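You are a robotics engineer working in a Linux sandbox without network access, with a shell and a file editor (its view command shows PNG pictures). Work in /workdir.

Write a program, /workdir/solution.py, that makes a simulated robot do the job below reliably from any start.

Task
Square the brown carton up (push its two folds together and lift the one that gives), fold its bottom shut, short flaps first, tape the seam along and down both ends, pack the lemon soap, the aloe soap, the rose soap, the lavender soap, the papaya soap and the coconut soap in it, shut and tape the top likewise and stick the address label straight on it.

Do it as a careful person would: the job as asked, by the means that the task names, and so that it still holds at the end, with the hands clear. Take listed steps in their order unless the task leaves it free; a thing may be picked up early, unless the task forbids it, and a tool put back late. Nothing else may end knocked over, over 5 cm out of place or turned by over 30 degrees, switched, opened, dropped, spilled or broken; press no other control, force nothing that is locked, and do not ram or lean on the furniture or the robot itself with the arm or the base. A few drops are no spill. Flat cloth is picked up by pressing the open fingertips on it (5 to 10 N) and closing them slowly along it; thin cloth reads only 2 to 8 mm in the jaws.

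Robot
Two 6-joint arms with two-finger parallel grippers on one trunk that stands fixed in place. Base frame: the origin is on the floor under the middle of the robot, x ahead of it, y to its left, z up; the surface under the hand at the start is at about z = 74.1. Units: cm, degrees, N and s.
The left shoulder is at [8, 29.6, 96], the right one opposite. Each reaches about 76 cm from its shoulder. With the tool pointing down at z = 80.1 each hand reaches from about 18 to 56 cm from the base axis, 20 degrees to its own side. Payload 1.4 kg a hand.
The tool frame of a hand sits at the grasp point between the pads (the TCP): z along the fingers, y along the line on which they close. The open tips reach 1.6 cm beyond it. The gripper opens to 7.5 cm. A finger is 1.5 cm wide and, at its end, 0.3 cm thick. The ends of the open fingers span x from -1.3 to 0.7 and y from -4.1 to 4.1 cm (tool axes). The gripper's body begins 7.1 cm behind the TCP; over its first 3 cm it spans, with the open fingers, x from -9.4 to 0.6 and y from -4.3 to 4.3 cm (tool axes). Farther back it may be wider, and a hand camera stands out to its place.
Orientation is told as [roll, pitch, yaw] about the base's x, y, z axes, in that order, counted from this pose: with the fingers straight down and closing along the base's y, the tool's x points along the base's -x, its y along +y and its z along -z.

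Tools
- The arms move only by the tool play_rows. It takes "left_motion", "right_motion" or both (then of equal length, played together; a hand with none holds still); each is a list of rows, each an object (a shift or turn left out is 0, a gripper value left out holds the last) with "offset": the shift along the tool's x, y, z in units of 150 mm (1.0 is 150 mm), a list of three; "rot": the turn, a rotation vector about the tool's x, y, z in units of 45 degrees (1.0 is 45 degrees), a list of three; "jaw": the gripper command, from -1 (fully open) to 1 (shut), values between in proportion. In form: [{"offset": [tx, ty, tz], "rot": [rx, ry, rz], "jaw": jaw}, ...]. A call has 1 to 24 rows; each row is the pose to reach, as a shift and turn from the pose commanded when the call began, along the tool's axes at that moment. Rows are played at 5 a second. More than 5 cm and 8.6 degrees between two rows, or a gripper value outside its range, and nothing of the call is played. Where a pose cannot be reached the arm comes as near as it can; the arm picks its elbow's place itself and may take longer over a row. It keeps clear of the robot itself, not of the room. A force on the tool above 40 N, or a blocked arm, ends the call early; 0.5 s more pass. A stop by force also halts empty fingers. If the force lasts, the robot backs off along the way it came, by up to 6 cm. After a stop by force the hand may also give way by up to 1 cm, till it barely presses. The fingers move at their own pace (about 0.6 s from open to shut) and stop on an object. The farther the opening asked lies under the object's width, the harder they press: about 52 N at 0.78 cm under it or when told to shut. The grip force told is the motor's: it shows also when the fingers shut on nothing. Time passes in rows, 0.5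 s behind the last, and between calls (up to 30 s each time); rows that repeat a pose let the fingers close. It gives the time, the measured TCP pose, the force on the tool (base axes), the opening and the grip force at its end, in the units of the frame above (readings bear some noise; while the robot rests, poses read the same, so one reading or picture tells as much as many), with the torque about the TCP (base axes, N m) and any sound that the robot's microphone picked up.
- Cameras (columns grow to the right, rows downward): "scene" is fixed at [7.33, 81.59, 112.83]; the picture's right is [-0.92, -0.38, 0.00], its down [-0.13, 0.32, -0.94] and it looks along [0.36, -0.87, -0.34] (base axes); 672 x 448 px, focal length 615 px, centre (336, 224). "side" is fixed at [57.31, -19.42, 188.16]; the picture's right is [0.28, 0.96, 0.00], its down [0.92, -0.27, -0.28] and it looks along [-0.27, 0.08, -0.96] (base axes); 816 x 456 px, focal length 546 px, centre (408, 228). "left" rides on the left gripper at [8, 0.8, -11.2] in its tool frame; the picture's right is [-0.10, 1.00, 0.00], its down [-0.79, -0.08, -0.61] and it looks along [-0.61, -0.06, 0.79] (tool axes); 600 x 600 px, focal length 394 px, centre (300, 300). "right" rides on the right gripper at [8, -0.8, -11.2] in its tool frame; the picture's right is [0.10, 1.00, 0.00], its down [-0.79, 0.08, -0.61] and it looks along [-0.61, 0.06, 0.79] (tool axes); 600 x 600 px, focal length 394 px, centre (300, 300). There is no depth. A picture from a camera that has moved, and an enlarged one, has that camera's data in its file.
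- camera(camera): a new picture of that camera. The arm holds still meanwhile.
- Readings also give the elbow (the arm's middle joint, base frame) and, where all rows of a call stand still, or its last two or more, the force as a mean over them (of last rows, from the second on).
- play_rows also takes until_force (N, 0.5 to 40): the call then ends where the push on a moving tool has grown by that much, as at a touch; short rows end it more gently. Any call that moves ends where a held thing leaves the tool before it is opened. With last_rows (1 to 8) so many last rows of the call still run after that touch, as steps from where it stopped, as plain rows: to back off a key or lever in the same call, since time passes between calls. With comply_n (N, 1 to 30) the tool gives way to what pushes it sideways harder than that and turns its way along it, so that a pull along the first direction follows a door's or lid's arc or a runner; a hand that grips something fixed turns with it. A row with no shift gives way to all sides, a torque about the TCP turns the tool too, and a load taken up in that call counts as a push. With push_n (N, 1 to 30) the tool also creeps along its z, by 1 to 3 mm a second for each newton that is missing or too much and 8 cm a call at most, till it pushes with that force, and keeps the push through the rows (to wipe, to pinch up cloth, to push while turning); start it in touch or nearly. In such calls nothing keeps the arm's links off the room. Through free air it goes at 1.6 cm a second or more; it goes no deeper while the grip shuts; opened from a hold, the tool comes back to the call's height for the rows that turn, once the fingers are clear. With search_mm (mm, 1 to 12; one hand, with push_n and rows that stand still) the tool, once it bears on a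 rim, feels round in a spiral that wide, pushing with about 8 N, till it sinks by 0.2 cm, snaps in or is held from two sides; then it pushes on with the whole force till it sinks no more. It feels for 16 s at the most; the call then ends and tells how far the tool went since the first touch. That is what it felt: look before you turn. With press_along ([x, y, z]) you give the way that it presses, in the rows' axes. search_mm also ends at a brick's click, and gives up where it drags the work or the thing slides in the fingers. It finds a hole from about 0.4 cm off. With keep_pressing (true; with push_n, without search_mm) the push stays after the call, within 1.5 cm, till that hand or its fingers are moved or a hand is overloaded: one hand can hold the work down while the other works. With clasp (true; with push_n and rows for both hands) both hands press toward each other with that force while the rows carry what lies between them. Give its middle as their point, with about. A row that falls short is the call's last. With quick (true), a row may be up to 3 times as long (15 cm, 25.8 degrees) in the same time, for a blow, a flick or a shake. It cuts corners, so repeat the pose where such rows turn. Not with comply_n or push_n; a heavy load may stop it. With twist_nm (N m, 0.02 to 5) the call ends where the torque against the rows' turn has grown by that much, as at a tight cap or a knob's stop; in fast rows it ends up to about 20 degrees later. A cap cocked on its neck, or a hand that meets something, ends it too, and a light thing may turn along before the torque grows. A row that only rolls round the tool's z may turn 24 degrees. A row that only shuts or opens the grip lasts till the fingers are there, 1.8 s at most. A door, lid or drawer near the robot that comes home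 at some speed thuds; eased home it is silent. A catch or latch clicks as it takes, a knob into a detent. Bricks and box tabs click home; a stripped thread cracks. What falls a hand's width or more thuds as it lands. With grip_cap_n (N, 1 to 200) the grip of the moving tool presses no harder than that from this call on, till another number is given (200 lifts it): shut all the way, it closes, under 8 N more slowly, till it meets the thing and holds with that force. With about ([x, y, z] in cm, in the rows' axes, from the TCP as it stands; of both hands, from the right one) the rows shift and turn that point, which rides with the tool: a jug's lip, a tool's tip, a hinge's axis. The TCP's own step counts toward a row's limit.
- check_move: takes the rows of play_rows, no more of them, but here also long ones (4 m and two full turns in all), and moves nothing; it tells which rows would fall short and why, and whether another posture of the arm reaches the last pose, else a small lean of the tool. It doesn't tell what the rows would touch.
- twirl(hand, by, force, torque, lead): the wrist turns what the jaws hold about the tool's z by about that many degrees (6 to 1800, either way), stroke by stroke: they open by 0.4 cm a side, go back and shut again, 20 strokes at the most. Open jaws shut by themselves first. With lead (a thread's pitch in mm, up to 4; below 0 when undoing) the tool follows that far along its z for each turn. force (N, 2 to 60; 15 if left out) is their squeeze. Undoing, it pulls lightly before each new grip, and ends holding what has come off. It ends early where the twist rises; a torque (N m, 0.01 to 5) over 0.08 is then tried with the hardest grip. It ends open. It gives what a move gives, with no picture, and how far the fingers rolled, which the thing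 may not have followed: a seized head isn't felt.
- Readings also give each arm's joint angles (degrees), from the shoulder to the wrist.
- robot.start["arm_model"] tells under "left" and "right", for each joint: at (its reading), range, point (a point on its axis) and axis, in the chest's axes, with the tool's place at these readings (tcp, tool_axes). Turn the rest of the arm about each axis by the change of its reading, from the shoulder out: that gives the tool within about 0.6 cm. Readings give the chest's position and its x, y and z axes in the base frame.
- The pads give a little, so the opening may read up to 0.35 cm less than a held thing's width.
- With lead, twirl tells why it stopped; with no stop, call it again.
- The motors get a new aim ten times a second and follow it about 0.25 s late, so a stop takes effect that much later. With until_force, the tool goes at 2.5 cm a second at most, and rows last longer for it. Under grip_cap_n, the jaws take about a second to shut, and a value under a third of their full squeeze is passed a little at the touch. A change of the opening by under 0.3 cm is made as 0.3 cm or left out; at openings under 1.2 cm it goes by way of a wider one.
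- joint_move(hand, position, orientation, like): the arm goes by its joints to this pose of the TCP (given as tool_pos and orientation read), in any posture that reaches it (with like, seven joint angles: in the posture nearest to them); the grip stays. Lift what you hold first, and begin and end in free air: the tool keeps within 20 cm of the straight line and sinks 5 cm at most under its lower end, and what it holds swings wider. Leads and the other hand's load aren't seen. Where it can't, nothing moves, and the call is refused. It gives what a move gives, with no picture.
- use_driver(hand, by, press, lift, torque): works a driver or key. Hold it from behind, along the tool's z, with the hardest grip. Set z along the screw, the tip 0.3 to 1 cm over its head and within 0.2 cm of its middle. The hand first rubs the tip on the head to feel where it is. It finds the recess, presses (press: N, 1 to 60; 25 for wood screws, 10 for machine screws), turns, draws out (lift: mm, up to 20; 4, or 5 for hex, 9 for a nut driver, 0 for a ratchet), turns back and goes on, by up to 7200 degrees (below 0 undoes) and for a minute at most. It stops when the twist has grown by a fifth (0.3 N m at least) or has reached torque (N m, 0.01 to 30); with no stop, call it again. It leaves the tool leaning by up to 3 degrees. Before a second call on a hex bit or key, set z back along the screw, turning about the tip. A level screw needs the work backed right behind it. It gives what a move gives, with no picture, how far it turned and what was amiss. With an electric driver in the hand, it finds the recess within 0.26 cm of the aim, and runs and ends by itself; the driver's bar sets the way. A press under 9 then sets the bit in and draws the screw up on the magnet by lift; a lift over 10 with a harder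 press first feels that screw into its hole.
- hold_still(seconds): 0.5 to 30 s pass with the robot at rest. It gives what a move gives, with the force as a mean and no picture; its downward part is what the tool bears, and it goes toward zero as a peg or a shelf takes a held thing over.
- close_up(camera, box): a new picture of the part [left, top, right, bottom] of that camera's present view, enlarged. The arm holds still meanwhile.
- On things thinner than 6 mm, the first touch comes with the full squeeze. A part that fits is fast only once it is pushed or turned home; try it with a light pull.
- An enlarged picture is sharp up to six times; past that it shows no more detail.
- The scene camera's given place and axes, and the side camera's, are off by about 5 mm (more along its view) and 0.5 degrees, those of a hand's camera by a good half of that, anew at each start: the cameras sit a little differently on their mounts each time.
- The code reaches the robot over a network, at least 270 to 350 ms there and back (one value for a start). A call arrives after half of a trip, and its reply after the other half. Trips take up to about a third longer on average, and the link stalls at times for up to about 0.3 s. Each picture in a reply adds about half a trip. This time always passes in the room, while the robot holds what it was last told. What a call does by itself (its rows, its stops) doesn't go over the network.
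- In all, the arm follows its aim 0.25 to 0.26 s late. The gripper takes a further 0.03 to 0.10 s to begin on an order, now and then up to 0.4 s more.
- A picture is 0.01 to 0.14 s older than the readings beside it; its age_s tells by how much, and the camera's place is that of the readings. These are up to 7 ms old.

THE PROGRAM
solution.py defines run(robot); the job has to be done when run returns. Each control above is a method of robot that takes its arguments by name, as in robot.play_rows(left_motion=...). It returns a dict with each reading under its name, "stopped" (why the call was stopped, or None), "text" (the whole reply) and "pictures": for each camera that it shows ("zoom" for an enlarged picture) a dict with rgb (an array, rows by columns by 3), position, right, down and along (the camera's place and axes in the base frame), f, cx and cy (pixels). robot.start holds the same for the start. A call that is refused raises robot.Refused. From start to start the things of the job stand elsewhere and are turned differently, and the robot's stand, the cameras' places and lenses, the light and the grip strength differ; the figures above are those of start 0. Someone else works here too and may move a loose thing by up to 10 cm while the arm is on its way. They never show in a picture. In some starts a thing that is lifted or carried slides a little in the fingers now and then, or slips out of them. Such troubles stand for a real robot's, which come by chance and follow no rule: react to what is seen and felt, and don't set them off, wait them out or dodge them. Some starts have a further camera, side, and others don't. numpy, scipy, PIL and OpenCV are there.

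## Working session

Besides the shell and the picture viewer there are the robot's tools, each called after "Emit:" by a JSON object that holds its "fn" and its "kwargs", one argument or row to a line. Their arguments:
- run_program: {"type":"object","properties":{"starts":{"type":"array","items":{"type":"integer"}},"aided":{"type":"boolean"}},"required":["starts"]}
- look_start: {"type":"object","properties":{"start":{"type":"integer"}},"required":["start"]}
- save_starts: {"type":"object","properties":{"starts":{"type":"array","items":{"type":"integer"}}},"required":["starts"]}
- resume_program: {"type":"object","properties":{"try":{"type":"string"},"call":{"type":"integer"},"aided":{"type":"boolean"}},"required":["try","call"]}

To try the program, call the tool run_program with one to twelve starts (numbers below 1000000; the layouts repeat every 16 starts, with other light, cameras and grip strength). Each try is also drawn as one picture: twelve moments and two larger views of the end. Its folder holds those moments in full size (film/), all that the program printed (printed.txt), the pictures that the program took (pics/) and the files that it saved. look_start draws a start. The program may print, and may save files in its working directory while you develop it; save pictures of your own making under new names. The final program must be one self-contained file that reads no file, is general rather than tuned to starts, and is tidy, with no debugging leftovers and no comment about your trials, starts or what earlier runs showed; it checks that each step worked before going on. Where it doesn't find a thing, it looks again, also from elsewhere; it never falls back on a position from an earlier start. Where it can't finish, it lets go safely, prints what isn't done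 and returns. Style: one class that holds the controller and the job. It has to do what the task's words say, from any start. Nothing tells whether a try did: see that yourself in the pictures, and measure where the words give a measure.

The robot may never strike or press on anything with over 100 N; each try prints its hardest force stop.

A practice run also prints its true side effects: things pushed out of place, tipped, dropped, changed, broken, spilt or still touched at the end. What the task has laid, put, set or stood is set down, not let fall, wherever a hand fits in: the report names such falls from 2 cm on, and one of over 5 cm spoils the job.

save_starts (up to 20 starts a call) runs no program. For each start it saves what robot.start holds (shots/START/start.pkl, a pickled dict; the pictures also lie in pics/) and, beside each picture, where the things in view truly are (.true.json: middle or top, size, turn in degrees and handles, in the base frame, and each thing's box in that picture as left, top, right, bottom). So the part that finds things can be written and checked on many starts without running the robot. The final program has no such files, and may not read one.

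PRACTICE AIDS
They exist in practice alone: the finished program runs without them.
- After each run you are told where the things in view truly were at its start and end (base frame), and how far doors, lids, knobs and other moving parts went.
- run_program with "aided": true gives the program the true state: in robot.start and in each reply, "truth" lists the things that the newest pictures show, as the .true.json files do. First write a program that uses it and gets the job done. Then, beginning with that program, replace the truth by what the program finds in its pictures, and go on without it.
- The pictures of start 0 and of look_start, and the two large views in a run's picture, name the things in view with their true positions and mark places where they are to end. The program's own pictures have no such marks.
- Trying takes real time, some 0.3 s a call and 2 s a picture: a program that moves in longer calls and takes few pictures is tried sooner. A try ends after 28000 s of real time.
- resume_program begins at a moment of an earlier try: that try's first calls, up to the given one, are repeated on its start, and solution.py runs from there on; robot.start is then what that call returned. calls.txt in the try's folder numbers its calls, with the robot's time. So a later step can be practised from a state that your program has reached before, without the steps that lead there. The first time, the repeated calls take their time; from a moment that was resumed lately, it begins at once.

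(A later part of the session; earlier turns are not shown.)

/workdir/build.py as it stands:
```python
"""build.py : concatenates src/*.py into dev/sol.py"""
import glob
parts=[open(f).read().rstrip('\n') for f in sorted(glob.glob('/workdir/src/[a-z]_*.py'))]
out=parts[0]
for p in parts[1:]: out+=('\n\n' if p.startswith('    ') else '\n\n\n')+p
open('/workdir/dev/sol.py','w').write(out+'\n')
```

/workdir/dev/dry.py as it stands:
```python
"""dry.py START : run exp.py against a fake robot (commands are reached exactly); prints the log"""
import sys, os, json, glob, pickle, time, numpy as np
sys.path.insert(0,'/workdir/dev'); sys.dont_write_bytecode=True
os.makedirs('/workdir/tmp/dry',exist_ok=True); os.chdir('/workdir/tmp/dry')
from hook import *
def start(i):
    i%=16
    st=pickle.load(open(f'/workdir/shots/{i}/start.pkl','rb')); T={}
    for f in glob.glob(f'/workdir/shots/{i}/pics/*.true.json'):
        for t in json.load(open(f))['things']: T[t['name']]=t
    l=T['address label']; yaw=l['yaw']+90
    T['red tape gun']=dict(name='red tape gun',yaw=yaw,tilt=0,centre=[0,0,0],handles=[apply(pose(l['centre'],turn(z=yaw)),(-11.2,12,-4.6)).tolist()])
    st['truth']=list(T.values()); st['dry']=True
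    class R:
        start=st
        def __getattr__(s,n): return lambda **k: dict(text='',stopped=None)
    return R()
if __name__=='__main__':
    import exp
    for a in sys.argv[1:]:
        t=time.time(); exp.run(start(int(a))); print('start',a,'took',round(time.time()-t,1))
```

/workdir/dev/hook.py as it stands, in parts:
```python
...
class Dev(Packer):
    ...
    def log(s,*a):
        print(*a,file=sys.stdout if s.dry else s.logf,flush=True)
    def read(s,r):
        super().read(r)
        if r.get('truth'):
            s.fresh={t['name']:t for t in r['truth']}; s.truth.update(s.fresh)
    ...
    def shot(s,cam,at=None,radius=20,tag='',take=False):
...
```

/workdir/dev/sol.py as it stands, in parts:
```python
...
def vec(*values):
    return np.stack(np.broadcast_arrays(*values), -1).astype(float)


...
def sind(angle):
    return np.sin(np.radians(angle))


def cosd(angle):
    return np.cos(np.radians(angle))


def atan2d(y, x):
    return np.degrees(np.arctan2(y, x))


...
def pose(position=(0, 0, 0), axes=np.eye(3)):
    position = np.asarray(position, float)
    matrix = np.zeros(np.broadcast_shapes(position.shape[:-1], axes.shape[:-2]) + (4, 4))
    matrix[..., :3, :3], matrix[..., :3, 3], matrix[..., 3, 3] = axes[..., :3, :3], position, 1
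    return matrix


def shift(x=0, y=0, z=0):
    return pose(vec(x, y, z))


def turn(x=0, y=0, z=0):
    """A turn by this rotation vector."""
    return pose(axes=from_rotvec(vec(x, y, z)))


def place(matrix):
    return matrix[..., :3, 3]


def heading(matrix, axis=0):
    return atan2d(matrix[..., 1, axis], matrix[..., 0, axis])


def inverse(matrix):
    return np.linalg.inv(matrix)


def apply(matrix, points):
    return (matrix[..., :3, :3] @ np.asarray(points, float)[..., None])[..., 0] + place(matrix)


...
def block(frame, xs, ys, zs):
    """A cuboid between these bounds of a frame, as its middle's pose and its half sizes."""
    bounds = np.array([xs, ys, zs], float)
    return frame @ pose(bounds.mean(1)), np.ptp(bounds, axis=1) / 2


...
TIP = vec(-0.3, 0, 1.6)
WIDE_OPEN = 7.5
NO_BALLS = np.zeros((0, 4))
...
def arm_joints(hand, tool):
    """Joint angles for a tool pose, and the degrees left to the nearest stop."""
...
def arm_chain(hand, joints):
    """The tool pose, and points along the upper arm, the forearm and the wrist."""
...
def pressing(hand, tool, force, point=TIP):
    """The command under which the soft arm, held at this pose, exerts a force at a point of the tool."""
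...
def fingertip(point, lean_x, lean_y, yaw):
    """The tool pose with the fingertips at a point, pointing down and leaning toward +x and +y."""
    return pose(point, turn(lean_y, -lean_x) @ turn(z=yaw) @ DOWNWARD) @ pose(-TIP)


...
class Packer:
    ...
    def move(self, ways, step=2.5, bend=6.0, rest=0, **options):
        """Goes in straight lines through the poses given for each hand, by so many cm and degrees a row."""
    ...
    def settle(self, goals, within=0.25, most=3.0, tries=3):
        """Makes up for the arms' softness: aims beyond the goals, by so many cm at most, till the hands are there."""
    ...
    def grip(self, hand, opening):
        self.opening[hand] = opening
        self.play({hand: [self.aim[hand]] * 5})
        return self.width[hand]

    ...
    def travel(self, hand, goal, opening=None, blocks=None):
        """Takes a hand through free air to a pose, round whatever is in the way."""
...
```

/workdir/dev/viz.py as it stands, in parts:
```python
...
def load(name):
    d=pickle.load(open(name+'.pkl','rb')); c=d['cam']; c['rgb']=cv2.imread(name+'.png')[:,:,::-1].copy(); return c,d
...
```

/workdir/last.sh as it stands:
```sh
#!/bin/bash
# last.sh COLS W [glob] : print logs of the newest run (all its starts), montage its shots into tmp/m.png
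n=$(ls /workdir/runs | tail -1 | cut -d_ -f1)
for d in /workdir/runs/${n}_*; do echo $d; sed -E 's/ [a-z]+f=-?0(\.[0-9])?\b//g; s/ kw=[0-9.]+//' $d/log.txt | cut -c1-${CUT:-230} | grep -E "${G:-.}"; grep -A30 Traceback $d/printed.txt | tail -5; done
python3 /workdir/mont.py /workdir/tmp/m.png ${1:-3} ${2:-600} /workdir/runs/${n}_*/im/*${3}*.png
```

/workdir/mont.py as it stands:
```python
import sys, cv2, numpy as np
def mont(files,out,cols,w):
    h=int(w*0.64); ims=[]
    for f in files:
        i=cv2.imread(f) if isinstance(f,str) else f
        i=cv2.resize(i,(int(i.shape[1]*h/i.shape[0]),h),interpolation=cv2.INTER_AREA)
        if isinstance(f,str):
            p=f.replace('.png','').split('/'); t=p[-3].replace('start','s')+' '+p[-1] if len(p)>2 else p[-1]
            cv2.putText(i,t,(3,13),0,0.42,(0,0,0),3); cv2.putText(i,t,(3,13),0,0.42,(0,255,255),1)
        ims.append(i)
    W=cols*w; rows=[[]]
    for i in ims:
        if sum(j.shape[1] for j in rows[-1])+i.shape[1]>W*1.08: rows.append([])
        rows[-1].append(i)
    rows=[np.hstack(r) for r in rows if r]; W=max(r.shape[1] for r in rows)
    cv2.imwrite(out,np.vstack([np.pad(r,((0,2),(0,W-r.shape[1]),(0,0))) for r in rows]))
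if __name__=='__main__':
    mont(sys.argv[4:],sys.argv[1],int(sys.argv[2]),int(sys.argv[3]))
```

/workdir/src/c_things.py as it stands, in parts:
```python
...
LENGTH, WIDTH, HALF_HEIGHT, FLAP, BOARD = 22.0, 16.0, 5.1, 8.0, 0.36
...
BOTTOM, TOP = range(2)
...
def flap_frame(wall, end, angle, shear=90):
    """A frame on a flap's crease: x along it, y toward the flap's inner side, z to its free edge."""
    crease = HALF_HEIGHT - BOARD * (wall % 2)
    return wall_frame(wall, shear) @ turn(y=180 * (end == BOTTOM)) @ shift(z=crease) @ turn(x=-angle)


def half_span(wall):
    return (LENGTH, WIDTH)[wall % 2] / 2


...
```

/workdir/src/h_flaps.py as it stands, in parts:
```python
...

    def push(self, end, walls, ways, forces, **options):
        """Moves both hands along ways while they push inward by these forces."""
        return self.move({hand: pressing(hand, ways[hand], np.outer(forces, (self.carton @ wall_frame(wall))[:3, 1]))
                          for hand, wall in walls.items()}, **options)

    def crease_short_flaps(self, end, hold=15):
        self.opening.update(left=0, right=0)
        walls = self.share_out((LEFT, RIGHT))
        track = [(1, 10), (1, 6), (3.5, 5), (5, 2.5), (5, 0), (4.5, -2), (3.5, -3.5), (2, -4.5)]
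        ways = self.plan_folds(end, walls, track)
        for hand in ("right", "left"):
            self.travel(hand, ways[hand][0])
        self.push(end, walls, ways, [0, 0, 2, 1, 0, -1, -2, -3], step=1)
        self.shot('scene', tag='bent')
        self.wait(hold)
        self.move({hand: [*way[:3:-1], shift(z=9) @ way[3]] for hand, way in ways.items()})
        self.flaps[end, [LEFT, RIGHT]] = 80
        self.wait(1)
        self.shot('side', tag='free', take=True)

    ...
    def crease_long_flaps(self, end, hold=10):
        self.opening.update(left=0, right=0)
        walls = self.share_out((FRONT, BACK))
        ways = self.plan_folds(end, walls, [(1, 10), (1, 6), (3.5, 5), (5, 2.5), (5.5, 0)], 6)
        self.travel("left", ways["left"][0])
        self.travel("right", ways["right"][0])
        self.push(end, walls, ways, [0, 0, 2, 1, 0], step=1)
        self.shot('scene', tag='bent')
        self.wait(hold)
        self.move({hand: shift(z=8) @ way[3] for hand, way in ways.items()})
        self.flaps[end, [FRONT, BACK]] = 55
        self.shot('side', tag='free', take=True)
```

View /workdir/tmp/m.png

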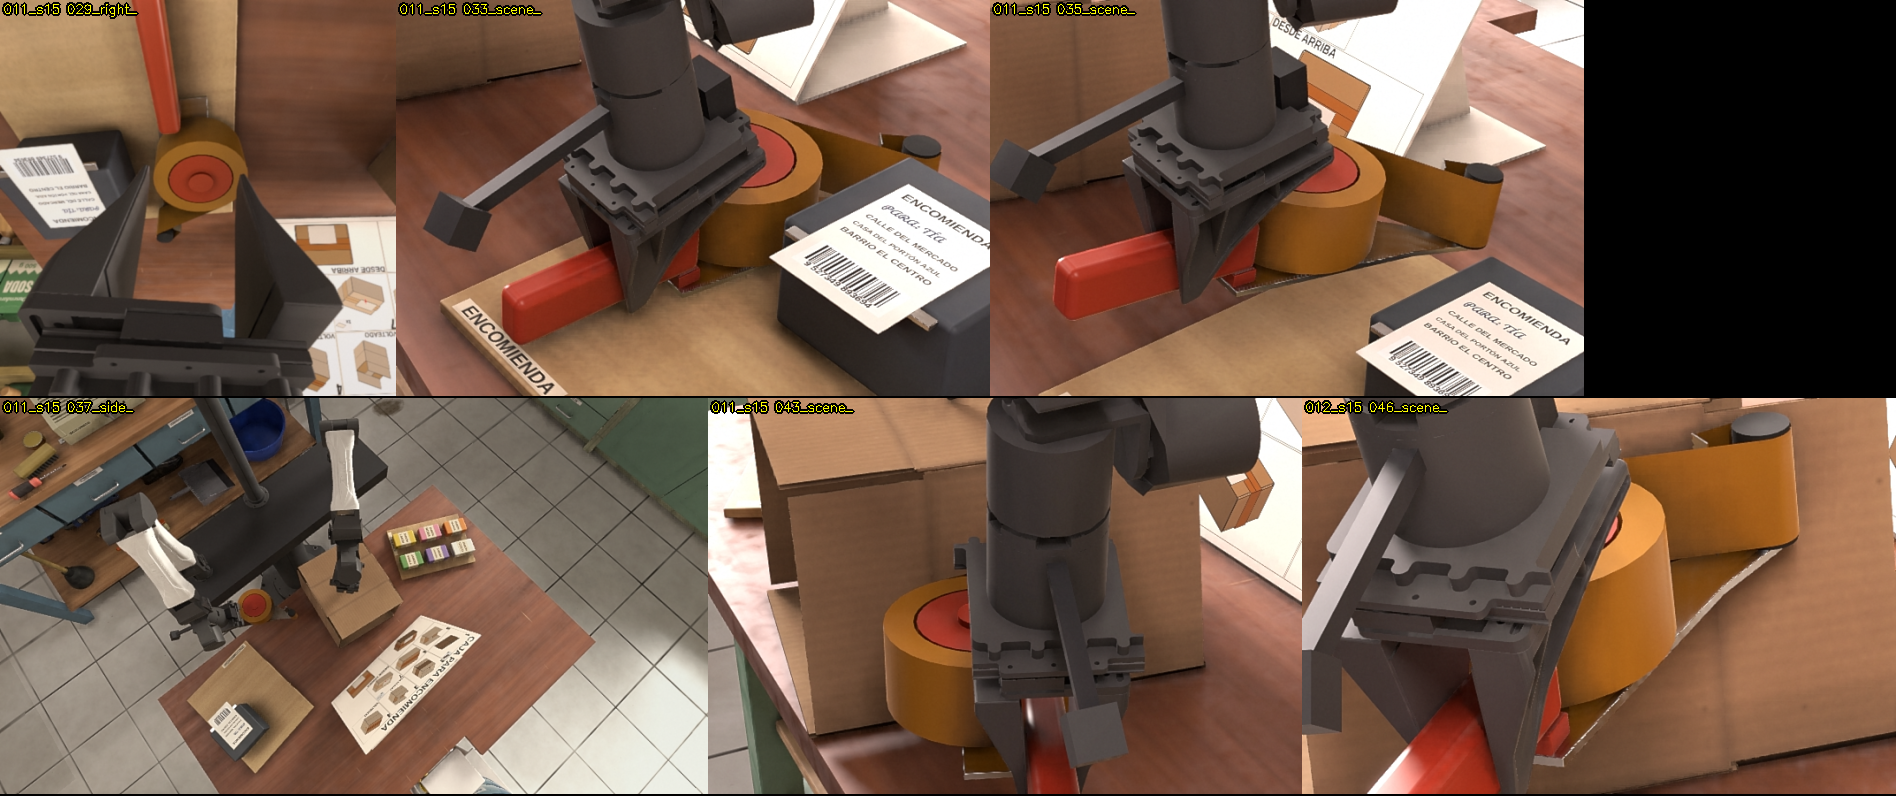

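```bash
cd /workdir && python3 - <<'E'
import pickle
d=pickle.load(open('runs/038_start9/st/97.pkl','rb'))
for n in ('red tape gun','label feeder','packing tool board','carton leaflet','soap board','address label','lemon soap'): print(d['truth'].get(n))
import glob,json
for f in sorted(glob.glob('runs/*start9/im/*.pkl')):
    t=pickle.load(open(f,'rb'))['truth']
    if 'carton leaflet' in t and 'packing tool board' in t: print(f,t['carton leaflet'],t['packing tool board']); break
print([t['name'] for t in json.load(open(glob.glob('shots/9/pics/*side*.true.json')[0]))['things']])
E
```

```text
{'name': 'red tape gun', 'centre': [43.6, -40.0, 78.0], 'size': [30.7, 12.5, 5.8], 'yaw': 3.0, 'tilt': 0, 'foot_top_z': [75.1, 80.9], 'handles': [[34.4, -42.3, 78.0]]}
None
None
None
{'name': 'soap board', 'centre': [44.2, 30.8, 74.6], 'size': [19.6, 30.8, 1.2], 'yaw': 42.0, 'tilt': 0, 'foot_top_z': [74.0, 75.2]}
{'name': 'address label', 'centre': [46.0, -53.9, 82.6], 'size': [7.6, 11.4, 0.0], 'yaw': -87.0, 'tilt': 0, 'foot_top_z': [82.6, 82.7]}
{'name': 'lemon soap', 'centre': [47.9, 20.5, 76.7], 'size': [4.7, 7.3, 3.0], 'yaw': 42.0, 'tilt': 0, 'foot_top_z': [75.2, 78.2]}
['brown carton', 'lemon soap', 'brown carton inside', 'aloe soap', 'rose soap', 'lavender soap', 'papaya soap', 'coconut soap', 'address label', 'brown carton left bottom flap', 'brown carton front bottom flap', 'soap board', 'brown carton left wall', 'brown carton back bottom flap', 'brown carton left top flap', 'brown carton back wall']
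```

```bash
cd /workdir && python3 - <<'E'
import pickle,glob
seen=set()
for f in sorted(glob.glob('runs/*/im/*.pkl')):
    t=pickle.load(open(f,'rb'))['truth']
    if isinstance(t,list): t={x['name']:x for x in t}
    st=f.split('/')[1].split('_')[1]
    for n in ('red tape gun','address label','label feeder','packing tool board','carton leaflet'):
        if n in t and (st,n) not in seen: seen.add((st,n)); print(st,*[v for v in t[n].values()])
E
cat >> src/c_things.py <<'E'


# The gun's frame lies in its handle: x toward the roller, z up as it lies on its side.

ROLL, ROLLER, ROLLER_RADIUS, GUN_WEIGHT = vec(12.5, 2.5, 0), vec(23.3, -3.25, 0), 1.25, 4.3
GUN_BALLS = np.array([[*ROLL + 3 * vec(cosd(angle), sind(angle), 0), 3] for angle in range(0, 360, 60)]
                     + [[-4.5, 0, 0, 1.8], [5, 0, 0, 1.8], [19, -1.5, 0, 2.5], [22.8, -2.6, -1.5, 1.4], [22.8, -2.6, 1.5, 1.4]])


def gun_grasp(along, lean, reverse=False):
    return shift(along, 0, -0.4) @ turn(y=180 - lean) @ turn(z=180 * reverse)


def gun_blocks(gun):
    return [block(gun, (-6, 7), (-1.1, 1.1), (-3, 1.6)), block(gun, (7, 24.5), (-4.5, 8), (-3, 3))]
E
python3 - <<'E'
p='/workdir/src/h_flaps.py'; s=open(p).read()
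a=s.index('    def push('); b=s.index('    def crease_short')
s=s[:a]+'''    def push(self, end, walls, ways):
        """Moves both hands along ways while they push as hard as the flaps will push back."""
        aims = {}
        for hand, wall in walls.items():
            crease = self.carton @ flap_frame(wall, end, 0, self.shear)
            _, inward, up = apply(inverse(crease) @ ways[hand], TIP).T
            angle = atan2d(inward, up) + 5
            force = np.interp(angle, [20, 40, 150], [0, 1.6, 3]) * half_span(wall) / np.hypot(inward, up)
            aims[hand] = pressing(hand, ways[hand], vec(0, force * cosd(angle), -force * sind(angle)) @ crease[:3, :3].T)
        return self.move(aims, step=1.2)

'''+s[b:]
s=s.replace("ways, [0, 0, 2, 1, 0, -1, -2, -3], step=1)","ways)").replace("ways, [0, 0, 2, 1, 0], step=1)","ways)")
s+='''
    def seam(self, end):
        """A frame in the middle of the shut flaps' outside: x along the seam to the left, z up."""
        frame = self.carton @ turn(y=180 * (end == BOTTOM)) @ shift(z=HALF_HEIGHT + BOARD)
        return frame @ turn(z=180 * (frame[1, 0] < 0))

    def hold_flaps(self, end, along=4, lean=45, force=15):
        """The open left hand presses both long flaps down."""
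        seam = self.seam(end)
        tool = seam @ fingertip((along, 0, 0.5), -lean, 0, 180)
        self.travel("left", shift(z=7) @ tool, WIDE_OPEN)
        self.settle({"left": shift(z=7) @ tool})
        self.move({"left": [shift(z=3) @ tool, pressing("left", tool, -force * Z)]}, step=1.2)
        self.flaps[end] = 90
        return tool
'''
open(p,'w').write(s)
E
cat > src/i_tape.py <<'E'
    # The tape gun

    def take_gun(self, grasp):
        tool = self.gun @ grasp
        self.travel("right", shift(z=8) @ tool, 6)
        self.move({"right": tool}, step=1.5)
        self.settle({"right": tool})
        self.grip("right", 0)
        self.grasp = grasp
        self.load["right"] = np.c_[apply(inverse(grasp), GUN_BALLS[:, :3]), GUN_BALLS[:, 3]]
        del self.furniture["gun"]

    def bearing(self, guns, force=(0, 0, 0)):
        """The commands that hold the gun at these poses while its roller presses with a force."""
        tools = guns @ self.grasp
        lifted = pressing("right", tools, GUN_WEIGHT * Z, apply(inverse(self.grasp), ROLL - vec(1, 1, 0)))
        pressed = pressing("right", tools, force, apply(inverse(self.grasp), ROLLER))
        return arm_chain("right", sum(sign * arm_joints("right", poses)[0] for sign, poses in ((1, lifted), (1, pressed), (-1, tools))))[0]

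    def lay_gun(self, gun):
        self.move({"right": self.bearing(shift(z=2.5) @ gun)})
        self.move({"right": [self.bearing(gun), gun @ self.grasp]}, step=0.8)
        self.gun = self.at["right"] @ inverse(self.grasp)
        self.aim["right"] = self.at["right"]
        self.grip("right", 6)
        self.move({"right": shift(z=8) @ self.aim["right"]})
        self.load["right"] = NO_BALLS
        self.furniture["gun"] = gun_blocks(self.gun)

    def turn_gun(self, goal):
        self.take_gun(gun_grasp(2, 15))
        self.move({"right": self.bearing(shift(z=2.5) @ self.gun)}, step=1.2)
        self.lay_gun(goal)
E
cat >> dev/hook.py <<'E'
    def true_gun(s):
        g=s.truth['red tape gun']; return pose(g['handles'][0],turn(z=g['yaw']))
    def furnish(s,start):
        import glob,json
        T={t['name']:t for f in glob.glob(f'/workdir/shots/{start%16}/pics/*.true.json') for t in json.load(open(f))['things']}
        fr=lambda n,d=0:pose((*T[n]['centre'][:2],s.table),turn(z=T[n]['yaw']+d))
        s.furniture['soaps']=[block(fr('soap board'),(-9.8,9.8),(-15.4,15.4),(0,4.3))]
        s.furniture['feeder']=[block(fr('address label',90),(-5.7,9),(-5,5),(0,8.7))]
        s.furniture['leaflet']=[block(fr('brown carton',90)@shift(24,-8)@turn(y=25),(0,3),(-22,22),(0,29))]
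        s.gun=s.gun0=s.true_gun(); s.furniture['gun']=gun_blocks(s.gun)
E
cat > dev/exp.py <<'E'
from hook import *
def run(robot):
    s=Dev(robot,('038_start9',97)); s.furnish(9)
    s.crease_long_flaps(BOTTOM)
    s.turn_gun(s.gun@shift(1.1,-7.1)@turn(z=60)); s.shot('scene',place(s.gun),25); 
    if not s.dry: s.log(place(s.gun),heading(s.gun)); s.gun=s.true_gun(); s.log(place(s.gun),heading(s.gun))
    s.hold=s.hold_flaps(BOTTOM); s.shot('scene',take=True)
    s.take_gun(gun_grasp(4,10,True))
    s.move({'right':s.bearing(shift(z=12)@s.gun)},step=1.5); s.shot('scene',place(s.gun)+12*Z,25)
E
python3 dev/dry.py 9
```

```text
start0 red tape gun [40.0, -45.0, 78.1] [30.7, 12.5, 5.8] 6.0 0 [75.2, 81.0] [[30.9, -47.7, 78.1]]
start0 address label [43.1, -58.7, 82.7] [7.6, 11.4, 0.0] -84.0 0 [82.6, 82.8]
start0 label feeder [45.6, -58.5, 78.9] [12.0, 11.8, 7.5] -84.0 0 [75.2, 82.7]
start0 packing tool board [40.9, -52.5, 74.6] [26.0, 32.0, 1.1] -84.0 0 [74.1, 75.2]
start0 carton leaflet [67.7, -10.9, 87.4] [42.0, 19.3, 26.5] -111.0 0 [74.1, 100.6]
start9 red tape gun [43.6, -40.0, 78.0] [30.7, 12.5, 5.8] 3.0 0 [75.1, 80.9] [[34.4, -42.3, 78.0]]
start9 address label [46.0, -53.9, 82.6] [7.6, 11.4, 0.0] -87.0 0 [82.6, 82.7]
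start15 address label [50.4, -50.9, 83.8] [7.6, 11.4, 0.0] -83.0 0 [83.7, 83.9]
start15 red tape gun [47.0, -37.3, 79.2] [30.7, 12.5, 5.8] 7.0 0 [76.3, 82.1] [[37.9, -40.2, 79.2]]
start15 packing tool board [48.1, -44.7, 75.7] [26.0, 32.0, 1.1] -83.0 0 [75.2, 76.3]
start5 red tape gun [40.8, -54.5, 78.8] [30.7, 12.5, 5.8] 10.0 0 [75.9, 81.7] [[32.0, -57.9, 78.8]]
start5 address label [45.0, -67.9, 83.4] [7.6, 11.4, 0.0] -80.0 0 [83.4, 83.5]
start5 label feeder [47.5, -67.4, 79.7] [12.0, 11.8, 7.5] -80.0 0 [75.9, 83.4]
start5 packing tool board [42.4, -61.8, 75.4] [26.0, 32.0, 1.1] -80.0 0 [74.8, 75.9]
start6 red tape gun [47.2, -42.7, 79.2] [30.7, 12.5, 5.8] 10.0 0 [76.3, 82.1] [[38.4, -46.1, 79.2]]
start6 address label [51.4, -56.1, 83.9] [7.6, 11.4, 0.0] -80.0 0 [83.8, 83.9]
start6 label feeder [53.9, -55.7, 80.1] [12.0, 11.8, 7.5] -80.0 0 [76.3, 83.8]
start6 packing tool board [48.7, -50.1, 75.8] [26.0, 32.0, 1.1] -80.0 0 [75.2, 76.3]
start9 carton leaflet [69.7, -9.6, 87.3] [42.0, 19.3, 26.5] -87.0 0 [74.0, 100.6]
fold right [ 0.  42.7 27.3  7.6  0.2  0.1 -0. ] 0.0
fold left [ -0.    4.2 -39.1   7.1  -0.1  -0.2   0.1] 0.0
#98 t0 travel<crease_long_flaps |L [41.5 -1.6 103.3] q[32. 34. 54. 65. 60. -4.] 
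#99 t0 travel<crease_long_flaps |R [30.1 -12.8 103. ] q[39. -30. 128. 32. 95. -7.] 
#100 t0 push<crease_long_flaps |L [37.6 -3.1 91.1] q[37. 30. 87. 38. 65. 1.] |R [31.7 -11.5 90.2] q[39. -14. 143. 7. 95. -7.] 
#102 hold_still 
#103 t0 crease_long_flaps<run |R [33.3 -10.3 103.5] q[39. -21. 121. 29. 95. -7.] |L [38.4 -4.1 103.8] q[37. 29. 60. 61. 62. 1.] 
#105 t0 travel<take_gun |R [36.4 -42.2 85.6] q[-22. 14. 117. 35. 84. -24.] 
#106 t0 take_gun<turn_gun |R [36.4 -42.2 77.6] q[-22. 25. 124. 17. 84. -24.] 
#107 t0 grip<take_gun |R [36.4 -42.2 77.6] q[-22. 25. 124. 17. 84. -24.] 
#108 t0 turn_gun<run |R [38.4 -42.6 81.2] q[-22. 20. 121. 20. 82. -24.] 
#109 t0 lay_gun<turn_gun |R [37.5 -47.2 80.9] q[-30. 28. 109. 43. 73. -93.] 
#110 t0 lay_gun<turn_gun |R [36.8 -47.6 77.6] q[-30. 32. 111. 37. 75. -93.] 
#111 t0 grip<lay_gun |R [36.8 -47.6 77.6] q[-30. 32. 111. 37. 75. -93.] 
#112 t0 lay_gun<turn_gun |R [36.8 -47.6 85.6] q[-30. 23. 104. 53. 75. -93.] 
#114 t0 travel<hold_flaps |L [33.3 -3.2 101. ] q[50. 4. 103. 28. 89. -1.] 
#115 t0 hold_flaps<run |L [28.2 3. 86.4] q[50. 11. 120. 25. 89. -1.] 
#118 t0 travel<take_gun |R [37.7 -45.8 85.6] q[-38. 26. 104. 52. 80. 79.] 
#119 t0 take_gun<run |R [37.7 -45.8 77.6] q[-38. 36. 110. 36. 80. 79.] 
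#120 t0 grip<take_gun |R [37.7 -45.8 77.6] q[-38. 36. 110. 36. 80. 79.] 
#121 t0 run |R [38.3 -45. 90.8] q[-38. 22. 98. 62. 77. 79.] 
start 9 took 1.7
```

Emit:
{"fn": "resume_program", "kwargs": {
  "try": "038_start9",
  "call": 97,
  "aided": true
}}

```text
start 9: the program ran to its end; ended at 315 s after 32 calls; force stops 0; side effects: pc gun is still touched; soap carton back bottom is still touched; soap carton front bottom is still touched; picture: runs/039_start9/film.png
truly, at the start (base frame, cm): brown carton middle [39.3, -3.3, 74.2], turned -87.0 degrees; lemon soap middle [47.9, 20.5, 76.7], turned 42.0 degrees; brown carton inside top [34.9, -3.5, 82.4], turned -87.0 degrees; aloe soap middle [54.1, 26.2, 76.7], turned 42.0 degrees; rose soap middle [40.7, 28.4, 76.7], turned 42.0 degrees; lavender soap middle [46.9, 34.0, 76.7], turned 42.0 degrees; papaya soap middle [33.5, 36.3, 76.7], turned 42.0 degrees; coconut soap middle [39.7, 41.9, 76.7], turned 42.0 degrees; address label middle [46.0, -53.9, 82.6], turned -87.0 degrees; brown carton left bottom flap middle [30.4, -0.7, 74.9], turned to 0.0 degrees (shut 90.0, open 0.0); brown carton front bottom flap middle [30.2, -3.7, 74.2], turned to 0.0 degrees (shut 90.0, open 0.0); soap board middle [44.2, 30.8, 74.6], turned 42.0 degrees; brown carton left wall middle [39.2, -0.2, 74.9], turned to 2.0 degrees (shut 90.0, open 0.0); brown carton back bottom flap middle [31.1, -19.7, 75.2], turned to 0.0 degrees (shut 90.0, open 0.0); brown carton left top flap middle [47.9, 0.2, 74.9], turned to 0.0 degrees (shut 90.0, open 0.0); brown carton back wall middle [40.2, -19.2, 75.2], turned to 178.0 degrees (shut 90.0, open 0.0)
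truly, at the end (base frame, cm): brown carton middle [28.6, -14.3, 87.2], turned -47.0 degrees; lemon soap middle [47.9, 20.5, 76.7], turned 42.0 degrees; brown carton inside top [34.7, -8.7, 91.6], turned -47.0 degrees; aloe soap middle [54.1, 26.2, 76.7], turned 42.0 degrees; rose soap middle [40.7, 28.4, 76.7], turned 42.0 degrees; lavender soap middle [46.9, 34.0, 76.7], turned 42.0 degrees; papaya soap middle [33.5, 36.3, 76.7], turned 42.0 degrees; coconut soap middle [39.7, 41.9, 76.7], turned 42.0 degrees; address label middle [46.1, -53.9, 82.6], turned -87.0 degrees; brown carton left bottom flap middle [29.8, -3.4, 91.5], turned to 94.4 degrees (shut 90.0, open 0.0); red tape gun middle [37.9, -40.0, 90.0], turned 63.0 degrees; brown carton front bottom flap middle [31.6, -11.5, 92.2], turned to 90.3 degrees (shut 90.0, open 0.0); brown carton left wall middle [27.1, -0.4, 87.2], turned to 90.4 degrees (shut 90.0, open 0.0); brown carton back bottom flap middle [37.6, -5.8, 92.4], turned to 87.1 degrees (shut 90.0, open 0.0); brown carton back wall middle [40.6, -3.1, 87.2], turned to 89.6 degrees (shut 90.0, open 0.0); brown carton right bottom flap middle [39.4, -13.9, 91.8], turned to 90.0 degrees (shut 90.0, open 0.0)
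truly, parts that move: brown carton left bottom flap turns from 90 (shut) to 0 (open) degrees: 0 at the start, 0 to 94.7 on the way, 94.4 at the end; brown carton front bottom flap turns from 90 (shut) to 0 (open) degrees: 0 at the start, -2 to 90.3 on the way, 90.3 at the end; brown carton left wall turns from 90 (shut) to 0 (open) degrees: 2 at the start, 2 to 92.2 on the way, 90.4 at the end; brown carton back bottom flap turns from 90 (shut) to 0 (open) degrees: 0 at the start, 0 to 87.1 on the way, 87.1 at the end; brown carton left top flap turns from 90 (shut) to 0 (open) degrees: 0 at the start, 0 to 0 on the way, -0 at the end; brown carton back wall turns from 90 (shut) to 0 (open) degrees: 178 at the start, 87.8 to 178 on the way, 89.6 at the end; brown carton right bottom flap turns from 90 (shut) to 0 (open) degrees: 84.3 at the start, 84.1 to 90 on the way, 90 at the end; brown carton right wall turns from 90 (shut) to 0 (open) degrees: 87.7 at the start, 87.7 to 92.2 on the way, 90.5 at the end
```

```bash
cd /workdir && ./last.sh 3 520
```

```text
/workdir/runs/039_start9
fold right [ 0.  42.7 27.3  7.6  0.2  0.1 -0. ] 0.0
fold left [ -0.    4.2 -39.1   7.1  -0.1  -0.2   0.1] 0.0
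#98 t246 travel<crease_long_flaps |L [41.3 -1.7 103.4] e[-0.3 -0.1 0.1] F[-2 1 -1] w0.0 
#99 t248 travel<crease_long_flaps |R [30.1 -12.5 103.7] e[-0. 0.3 0.7] F[0 0 1] w0.0 
#100 t252 push<crease_long_flaps |L [37.9 -4.2 94.4] e[0.3 -1.1 3.3] F[0 1 7] w0.0 |R [33.7 -9.8 94.5] e[2. 1.7 4.3] F[1 0 7] w0.0 
#101 shot scene bent: C[34.7 -8.6 87.1] u132 z[ -0.    0.2 -57.3] sh90 bot[90 94 83 90] top[? ? ? ?] 
#102 hold_still 
#103 t266 crease_long_flaps<run |R [33. -10.4 103.3] e[-0.2 -0.1 -0.2] F[0 0 -1] w0.0 |L [38.3 -4.1 103.9] e[-0.1 0. 0.1] F[-2 2 -1] w0.0 
#104 shot side free: C[34.7 -8.6 87.1] u132 z[  0.    0.  -57.3] sh90 bot[53 94 48 88] top[? ? ? ?] 
#105 t270 travel<take_gun |R [35.9 -42.3 86.7] e[-0.5 -0.1 1.1] F[-2 2 0] w6.0 
#106 t272 take_gun<turn_gun |R [36.2 -42.6 78.8] e[-0.2 -0.4 1.2] F[1 0 0] w6.0 
#107 t273 settle<take_gun |R [36.1 -42.2 77.5] e[-0.4 -0.4 1.1] F[1 -1 1] w6.0 
#108 t274 settle<take_gun |R [36. -42.1 77.3] e[-0.8 -0.3 0.9] F[-1 0 0] w6.0 
#109 t276 settle<take_gun |R [36.3 -42.1 77.5] e[-0.9 -0.3 0.7] F[-2 0 0] w6.0 
#110 t278 grip<take_gun |R [36.3 -42.3 77.5] e[-0.9 -0.4 0.7] F[-1 0 0] w2.2 
#111 t280 turn_gun<run |R [35.7 -42.1 80.3] e[-2.7 0.4 -0.9] F[-1 1 -5] w2.2 
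#112 t282 lay_gun<turn_gun |R [36.1 -47.7 81.1] e[-1.4 -0.6 0.2] F[0 0 -4] w2.2 
#113 t285 lay_gun<turn_gun |R [36. -48.2 78.3] e[-0.8 -0.7 0.7] F[0 0 -4] w2.2 
#114 t287 grip<lay_gun |R [35.6 -47.8 78.3] e[-0.4 0.4 0. ] F[-1 0 0] w6.0 
#115 t288 lay_gun<turn_gun |R [35.7 -47.9 85.7] e[-0.3 0.3 -0.6] F[-1 0 -1] w6.0 
#116 shot scene : C[34.7 -8.7 87. ] u132 z[ -0.1  -0.7 -57.3] sh90 bot[53 94 48 88] top[? ? ? ?] 
[ 35.1 -50.   78.8] 62.47409724075893
[ 35.3 -49.4  78. ] 63.0
#117 t291 travel<hold_flaps |L [31. -4.7 100.9] e[-0.1 -0.1 -0.1] F[1 -1 0] w7.5 
#118 t292 settle<hold_flaps |L [31.1 -4.5 100.9] e[-0.1 0. -0.1] F[2 -2 1] w7.5 
#119 t296 hold_flaps<run |L [29.9 -3.2 93.5] e[3.4 -4.9 7. ] F[-1 4 17] w7.4 
#120 shot scene : C[34.7 -8.6 87.1] u133 z[ -0.    0.  -57.3] sh90 bot[90 94 86 ?] top[? ? ? ?] 
#122 t303 travel<take_gun |R [37.4 -45.6 86.2] e[0.3 0.3 0.6] F[0 0 0] w6.0 
#123 t305 take_gun<run |R [37.6 -45.7 78.4] e[0.5 0.2 0.8] F[-1 0 2] w6.0 
#124 t306 settle<take_gun |R [37.5 -45.8 78.2] e[0.9 0.2 1.5] F[-1 1 4] w6.0 
#125 t307 settle<take_gun |R [37.5 -45.8 78.2] e[1.3 0.2 2. ] F[-3 2 10] w5.9 
#126 t308 settle<take_gun |R [37.5 -45.9 78.1] e[1.8 0.1 2.5] F[-2 2 13] w5.9 
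#127 t311 grip<take_gun |R [37. -46. 77.] e[1.3 0. 1.4] F[-2 0 6] w2.2 
#128 t314 run<run |R [37. -45.6 89. ] e[-0.7 -0.5 -1.8] F[0 1 -5] w2.2 
#129 shot scene : C[34.6 -8.7 87. ] u133 z[  0.4  -0.  -57.3] sh90 bot[90 94 87 90] top[? ? ? ?] G[37.9, -40.0, 90.0] y63.0 t2
```

View /workdir/tmp/m.png

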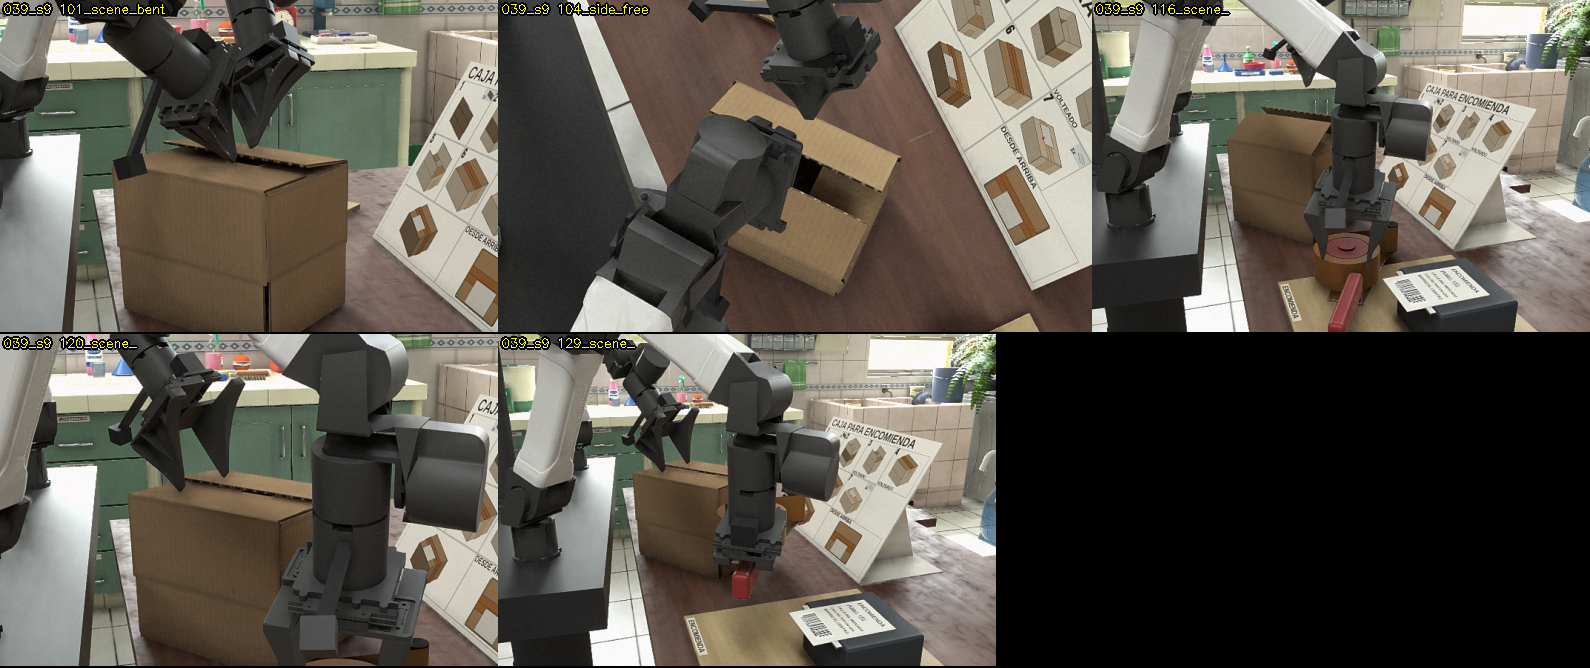

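```bash
cd /workdir
cat >> src/i_tape.py <<'E'

    @staticmethod
    def rolling(seam, along, up, slope):
        """The gun's pose with the roller's axis at a place of the seam's plane and the handle at a slope."""
        return seam @ shift(along, 0, up) @ turn(y=180 - np.asarray(slope)) @ turn(x=-90) @ pose(-ROLLER)
E
cat > dev/exp.py <<'E'
from hook import *
def run(robot):
    s=Dev(robot,('039_start9',129))
    S=s.seam(BOTTOM); E=11.36; r=1.25
    def go(*P,step=1):
        P=np.array(P,float); f=vec(P[:,3],0,P[:,4])@S[:3,:3].T
        s.move({'right':s.bearing(s.rolling(S,*P.T[:3]),f),'left':pressing('left',s.hold,-f*vec(1,1,0)-17*Z)},step=step,bend=3)
        g=inverse(S)@s.at['right']@inverse(s.grasp); s.log('   roller',apply(g,ROLLER),'slope',round(atan2d(-g[2,0],-g[0,0])),'axis',g[:3,2]*57)
        s.shot('scene',apply(S,(-6,0,2)),14); s.shot('left')
    s.travel('right',s.bearing(s.rolling(S,-E-r-4,-5,120)))
    go((-E-r-2,-5,120,0,0))
    go((-E-r,-5,120,5,0))
    go((-E-r,0,115,5,0))
    go((-E-r*.7,r*.7,95,4,-4),(-E,r,75,1,-7),(-E+2,r,70,0,-7))
    go((-4,r,60,0,-7)); s.shot('side',apply(S,(-6,0,2)),16)
E
python3 dev/dry.py 9
```

```text
#130 t0 travel<run |R [54.7 -29.5 104.9] q[-18. 19. 104. -17. 24. 13.] 
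#131 t0 go<run |R [53.4 -28.1 104.8] q[-17. 16. 109. -20. 26. 14.] |L [25.8 2.6 85.7] q[56. 12. 120. 27. 95. 6.] 
   roller [-15.3  -0.7  -3.4] slope 117 axis [-1.2 56.9 -2.5]
#134 t0 go<run |R [49.5 -24.3 103.5] q[-14. 13. 115. -17. 22. 21.] |L [27.8 0.2 86.8] q[56. 12. 119. 22. 95. 6.] 
   roller [-7.   1.7 -1.8] slope 129 axis [-6.3 56.6 -0.1]
#137 t0 go<run |R [48.5 -23.2 109.7] q[-12. 5. 108. -4. 24. 16.] |L [27.8 0.2 86.8] q[56. 12. 119. 22. 95. 6.] 
   roller [-6.8  1.5  3. ] slope 124 axis [-6.3 56.6 -0.3]
#140 t0 go<run |R [38.4 -12.8 110.4] q[24. -29. 129. 4. 75. -22.] |L [25.8 2.6 85.7] q[56. 12. 120. 27. 95. 6.] 
   roller [-8.4  2.1 -1.4] slope 72 axis [ 0.  56.8  4.9]
#143 t0 go<run |R [32.6 -6.4 109.7] q[50. -31. 134. 1. 102. -27.] |L [25.8 2.6 85.7] q[56. 12. 120. 27. 95. 6.] 
   roller [-3.4  1.8 -1.2] slope 61 axis [-0.1 56.8  4.5]
start 9 took 0.8
```

Emit:
{"fn": "resume_program", "kwargs": {
  "try": "039_start9",
  "call": 129,
  "aided": true
}}

```text
start 9: the program ran to its end; ended at 341 s after 17 calls; force stops 0; side effects: pc gun is still touched; soap carton back bottom is still touched; soap carton front bottom is still touched; picture: runs/040_start9/film.png
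truly, at the start (base frame, cm): brown carton middle [39.3, -3.3, 74.2], turned -87.0 degrees; lemon soap middle [47.9, 20.5, 76.7], turned 42.0 degrees; brown carton inside top [34.9, -3.5, 82.4], turned -87.0 degrees; aloe soap middle [54.1, 26.2, 76.7], turned 42.0 degrees; rose soap middle [40.7, 28.4, 76.7], turned 42.0 degrees; lavender soap middle [46.9, 34.0, 76.7], turned 42.0 degrees; papaya soap middle [33.5, 36.3, 76.7], turned 42.0 degrees; coconut soap middle [39.7, 41.9, 76.7], turned 42.0 degrees; address label middle [46.0, -53.9, 82.6], turned -87.0 degrees; brown carton left bottom flap middle [30.4, -0.7, 74.9], turned to 0.0 degrees (shut 90.0, open 0.0); brown carton front bottom flap middle [30.2, -3.7, 74.2], turned to 0.0 degrees (shut 90.0, open 0.0); soap board middle [44.2, 30.8, 74.6], turned 42.0 degrees; brown carton left wall middle [39.2, -0.2, 74.9], turned to 2.0 degrees (shut 90.0, open 0.0); brown carton back bottom flap middle [31.1, -19.7, 75.2], turned to 0.0 degrees (shut 90.0, open 0.0); brown carton left top flap middle [47.9, 0.2, 74.9], turned to 0.0 degrees (shut 90.0, open 0.0); brown carton back wall middle [40.2, -19.2, 75.2], turned to 178.0 degrees (shut 90.0, open 0.0)
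truly, at the end (base frame, cm): brown carton middle [28.3, -14.6, 87.2], turned -47.0 degrees; brown carton inside top [34.3, -9.1, 91.6], turned -47.0 degrees; lavender soap middle [46.9, 34.0, 76.7], turned 42.0 degrees; coconut soap middle [39.7, 41.9, 76.7], turned 42.0 degrees; address label middle [46.1, -53.9, 82.6], turned -87.0 degrees; brown carton left bottom flap middle [29.4, -3.6, 91.5], turned to 94.4 degrees (shut 90.0, open 0.0); red tape gun middle [36.5, -10.0, 108.3], turned -35.0 degrees; brown carton front bottom flap middle [31.3, -11.9, 92.2], turned to 90.3 degrees (shut 90.0, open 0.0); brown carton back bottom flap middle [37.0, -5.9, 92.2], turned to 90.4 degrees (shut 90.0, open 0.0); brown carton left wall middle [26.6, -0.7, 87.2], turned to 91.8 degrees (shut 90.0, open 0.0); brown carton back wall middle [40.0, -3.2, 87.2], turned to 88.2 degrees (shut 90.0, open 0.0); brown carton right bottom flap middle [38.8, -14.2, 91.7], turned to 91.3 degrees (shut 90.0, open 0.0); brown carton left top flap middle [26.6, -0.7, 78.4], turned to -0.0 degrees (shut 90.0, open 0.0); brown carton front top flap middle [28.6, -14.4, 78.0], turned to 5.5 degrees (shut 90.0, open 0.0); brown carton right wall middle [41.7, -17.1, 87.2], turned to 91.8 degrees (shut 90.0, open 0.0); brown carton back top flap middle [40.1, -3.0, 78.0], turned to -2.9 degrees (shut 90.0, open 0.0)
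truly, parts that move: brown carton left bottom flap turns from 90 (shut) to 0 (open) degrees: 0 at the start, 0 to 94.5 on the way, 94.4 at the end; brown carton front bottom flap turns from 90 (shut) to 0 (open) degrees: 0 at the start, 0 to 90.3 on the way, 90.3 at the end; brown carton left wall turns from 90 (shut) to 0 (open) degrees: 2 at the start, 2 to 91.8 on the way, 91.8 at the end; brown carton back bottom flap turns from 90 (shut) to 0 (open) degrees: 0 at the start, 0 to 90.4 on the way, 90.4 at the end; brown carton left top flap turns from 90 (shut) to 0 (open) degrees: 0 at the start, 0 to 0 on the way, -0 at the end; brown carton back wall turns from 90 (shut) to 0 (open) degrees: 178 at the start, 87.8 to 178 on the way, 88.2 at the end; brown carton right bottom flap turns from 90 (shut) to 0 (open) degrees: 88.7 at the start, 87.8 to 91.3 on the way, 91.3 at the end; brown carton right wall turns from 90 (shut) to 0 (open) degrees: 92.2 at the start, 90.4 to 92.2 on the way, 91.8 at the end
```

```bash
cd /workdir && ./last.sh 4 450 | grep -v 'shot left'
```

```text
/workdir/runs/040_start9
#130 t321 travel<run |R [54.8 -30.3 103.2] e[0. -0.8 -1.6] F[1 1 -5] w2.2 
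#131 t322 go<run |R [53.2 -28.7 103.2] e[-0.2 -0.6 -1.6] F[1 0 -4] w2.2 |L [29.8 -3.2 93.2] e[4. -5.8 7.5] F[-2 4 19] w7.4 
   roller [-14.6   0.1  -4.2] slope 121 axis [-0.3 57.  -1.2]
#132 shot scene : C[34.6 -8.7 87. ] u133 z[ -0.3  -0.  -57.3] sh90 bot[90 94 87 90] top[2 ? -0 -0] G[53.5, -27.2, 97.3] y117.0 t97
#134 t326 go<run |R [51.7 -27.2 103.5] e[2.1 -2.9 -0. ] F[5 -4 -3] w2.2 |L [29.9 -3.4 93.4] e[2.2 -3.6 6.6] F[-4 7 18] w7.4 
   roller [-12.3   0.1  -3.8] slope 121 axis [-0.4 57.  -1.8]
#135 shot scene : C[34.6 -8.7 87.1] u133 z[ -0.    0.  -57.3] sh90 bot[90 94 88 90] top[2 ? -1 -0] G[52.1, -25.9, 97.6] y116.0 t98
#137 t329 go<run |R [49.6 -25. 108.9] e[1.1 -1.8 -0.8] F[0 0 -4] w2.2 |L [29.9 -3.5 93.4] e[2.1 -3.7 6.6] F[-3 6 19] w7.5 
   roller [-9.2  0.9  1.8] slope 122 axis [-2.2 57.  -0.4]
#138 shot scene : C[34.3 -8.7 87.1] u133 z[ -0.   -0.  -57.3] sh92 bot[90 94 88 90] top[4 ? -1 -0] G[48.6, -22.5, 103.0] y124.0 t95
#140 t335 go<run |R [38.2 -12.6 113.9] e[-0.2 0.1 3.5] F[-1 0 1] w2.2 |L [29.6 -3.5 93.2] e[3.8 -6.2 7.5] F[-1 4 19] w7.5 
   roller [-8.   0.1  2. ] slope 73 axis [-1. 57. -1.]
#141 shot scene : C[34.1 -8.9 87.1] u133 z[ -0.   -0.  -57.3] sh92 bot[90 94 90 91] top[5 ? -3 -0] G[41.2, -14.5, 108.6] y-22.0 t97
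#143 t339 go<run |R [32.8 -7.1 112.8] e[0.1 -0.7 3.1] F[1 0 2] w2.2 |L [29.6 -3.5 93.2] e[3.8 -6.2 7.5] F[-1 4 20] w7.5 
   roller [-4.3  0.6  1.9] slope 60 axis [ 0.5 57.  -0.6]
#144 shot scene : C[34.1 -8.9 87.1] u133 z[ -0.    0.  -57.3] sh92 bot[90 94 90 91] top[6 ? -3 -0] G[36.5, -10.0, 108.3] y-35.0 t96
#146 shot side : C[34.1 -8.9 87.1] u133 z[ -0.    0.  -57.3] sh92 bot[90 94 90 91] top[6 ? -3 -0] G[36.5, -10.0, 108.3] y-35.0 t96
```

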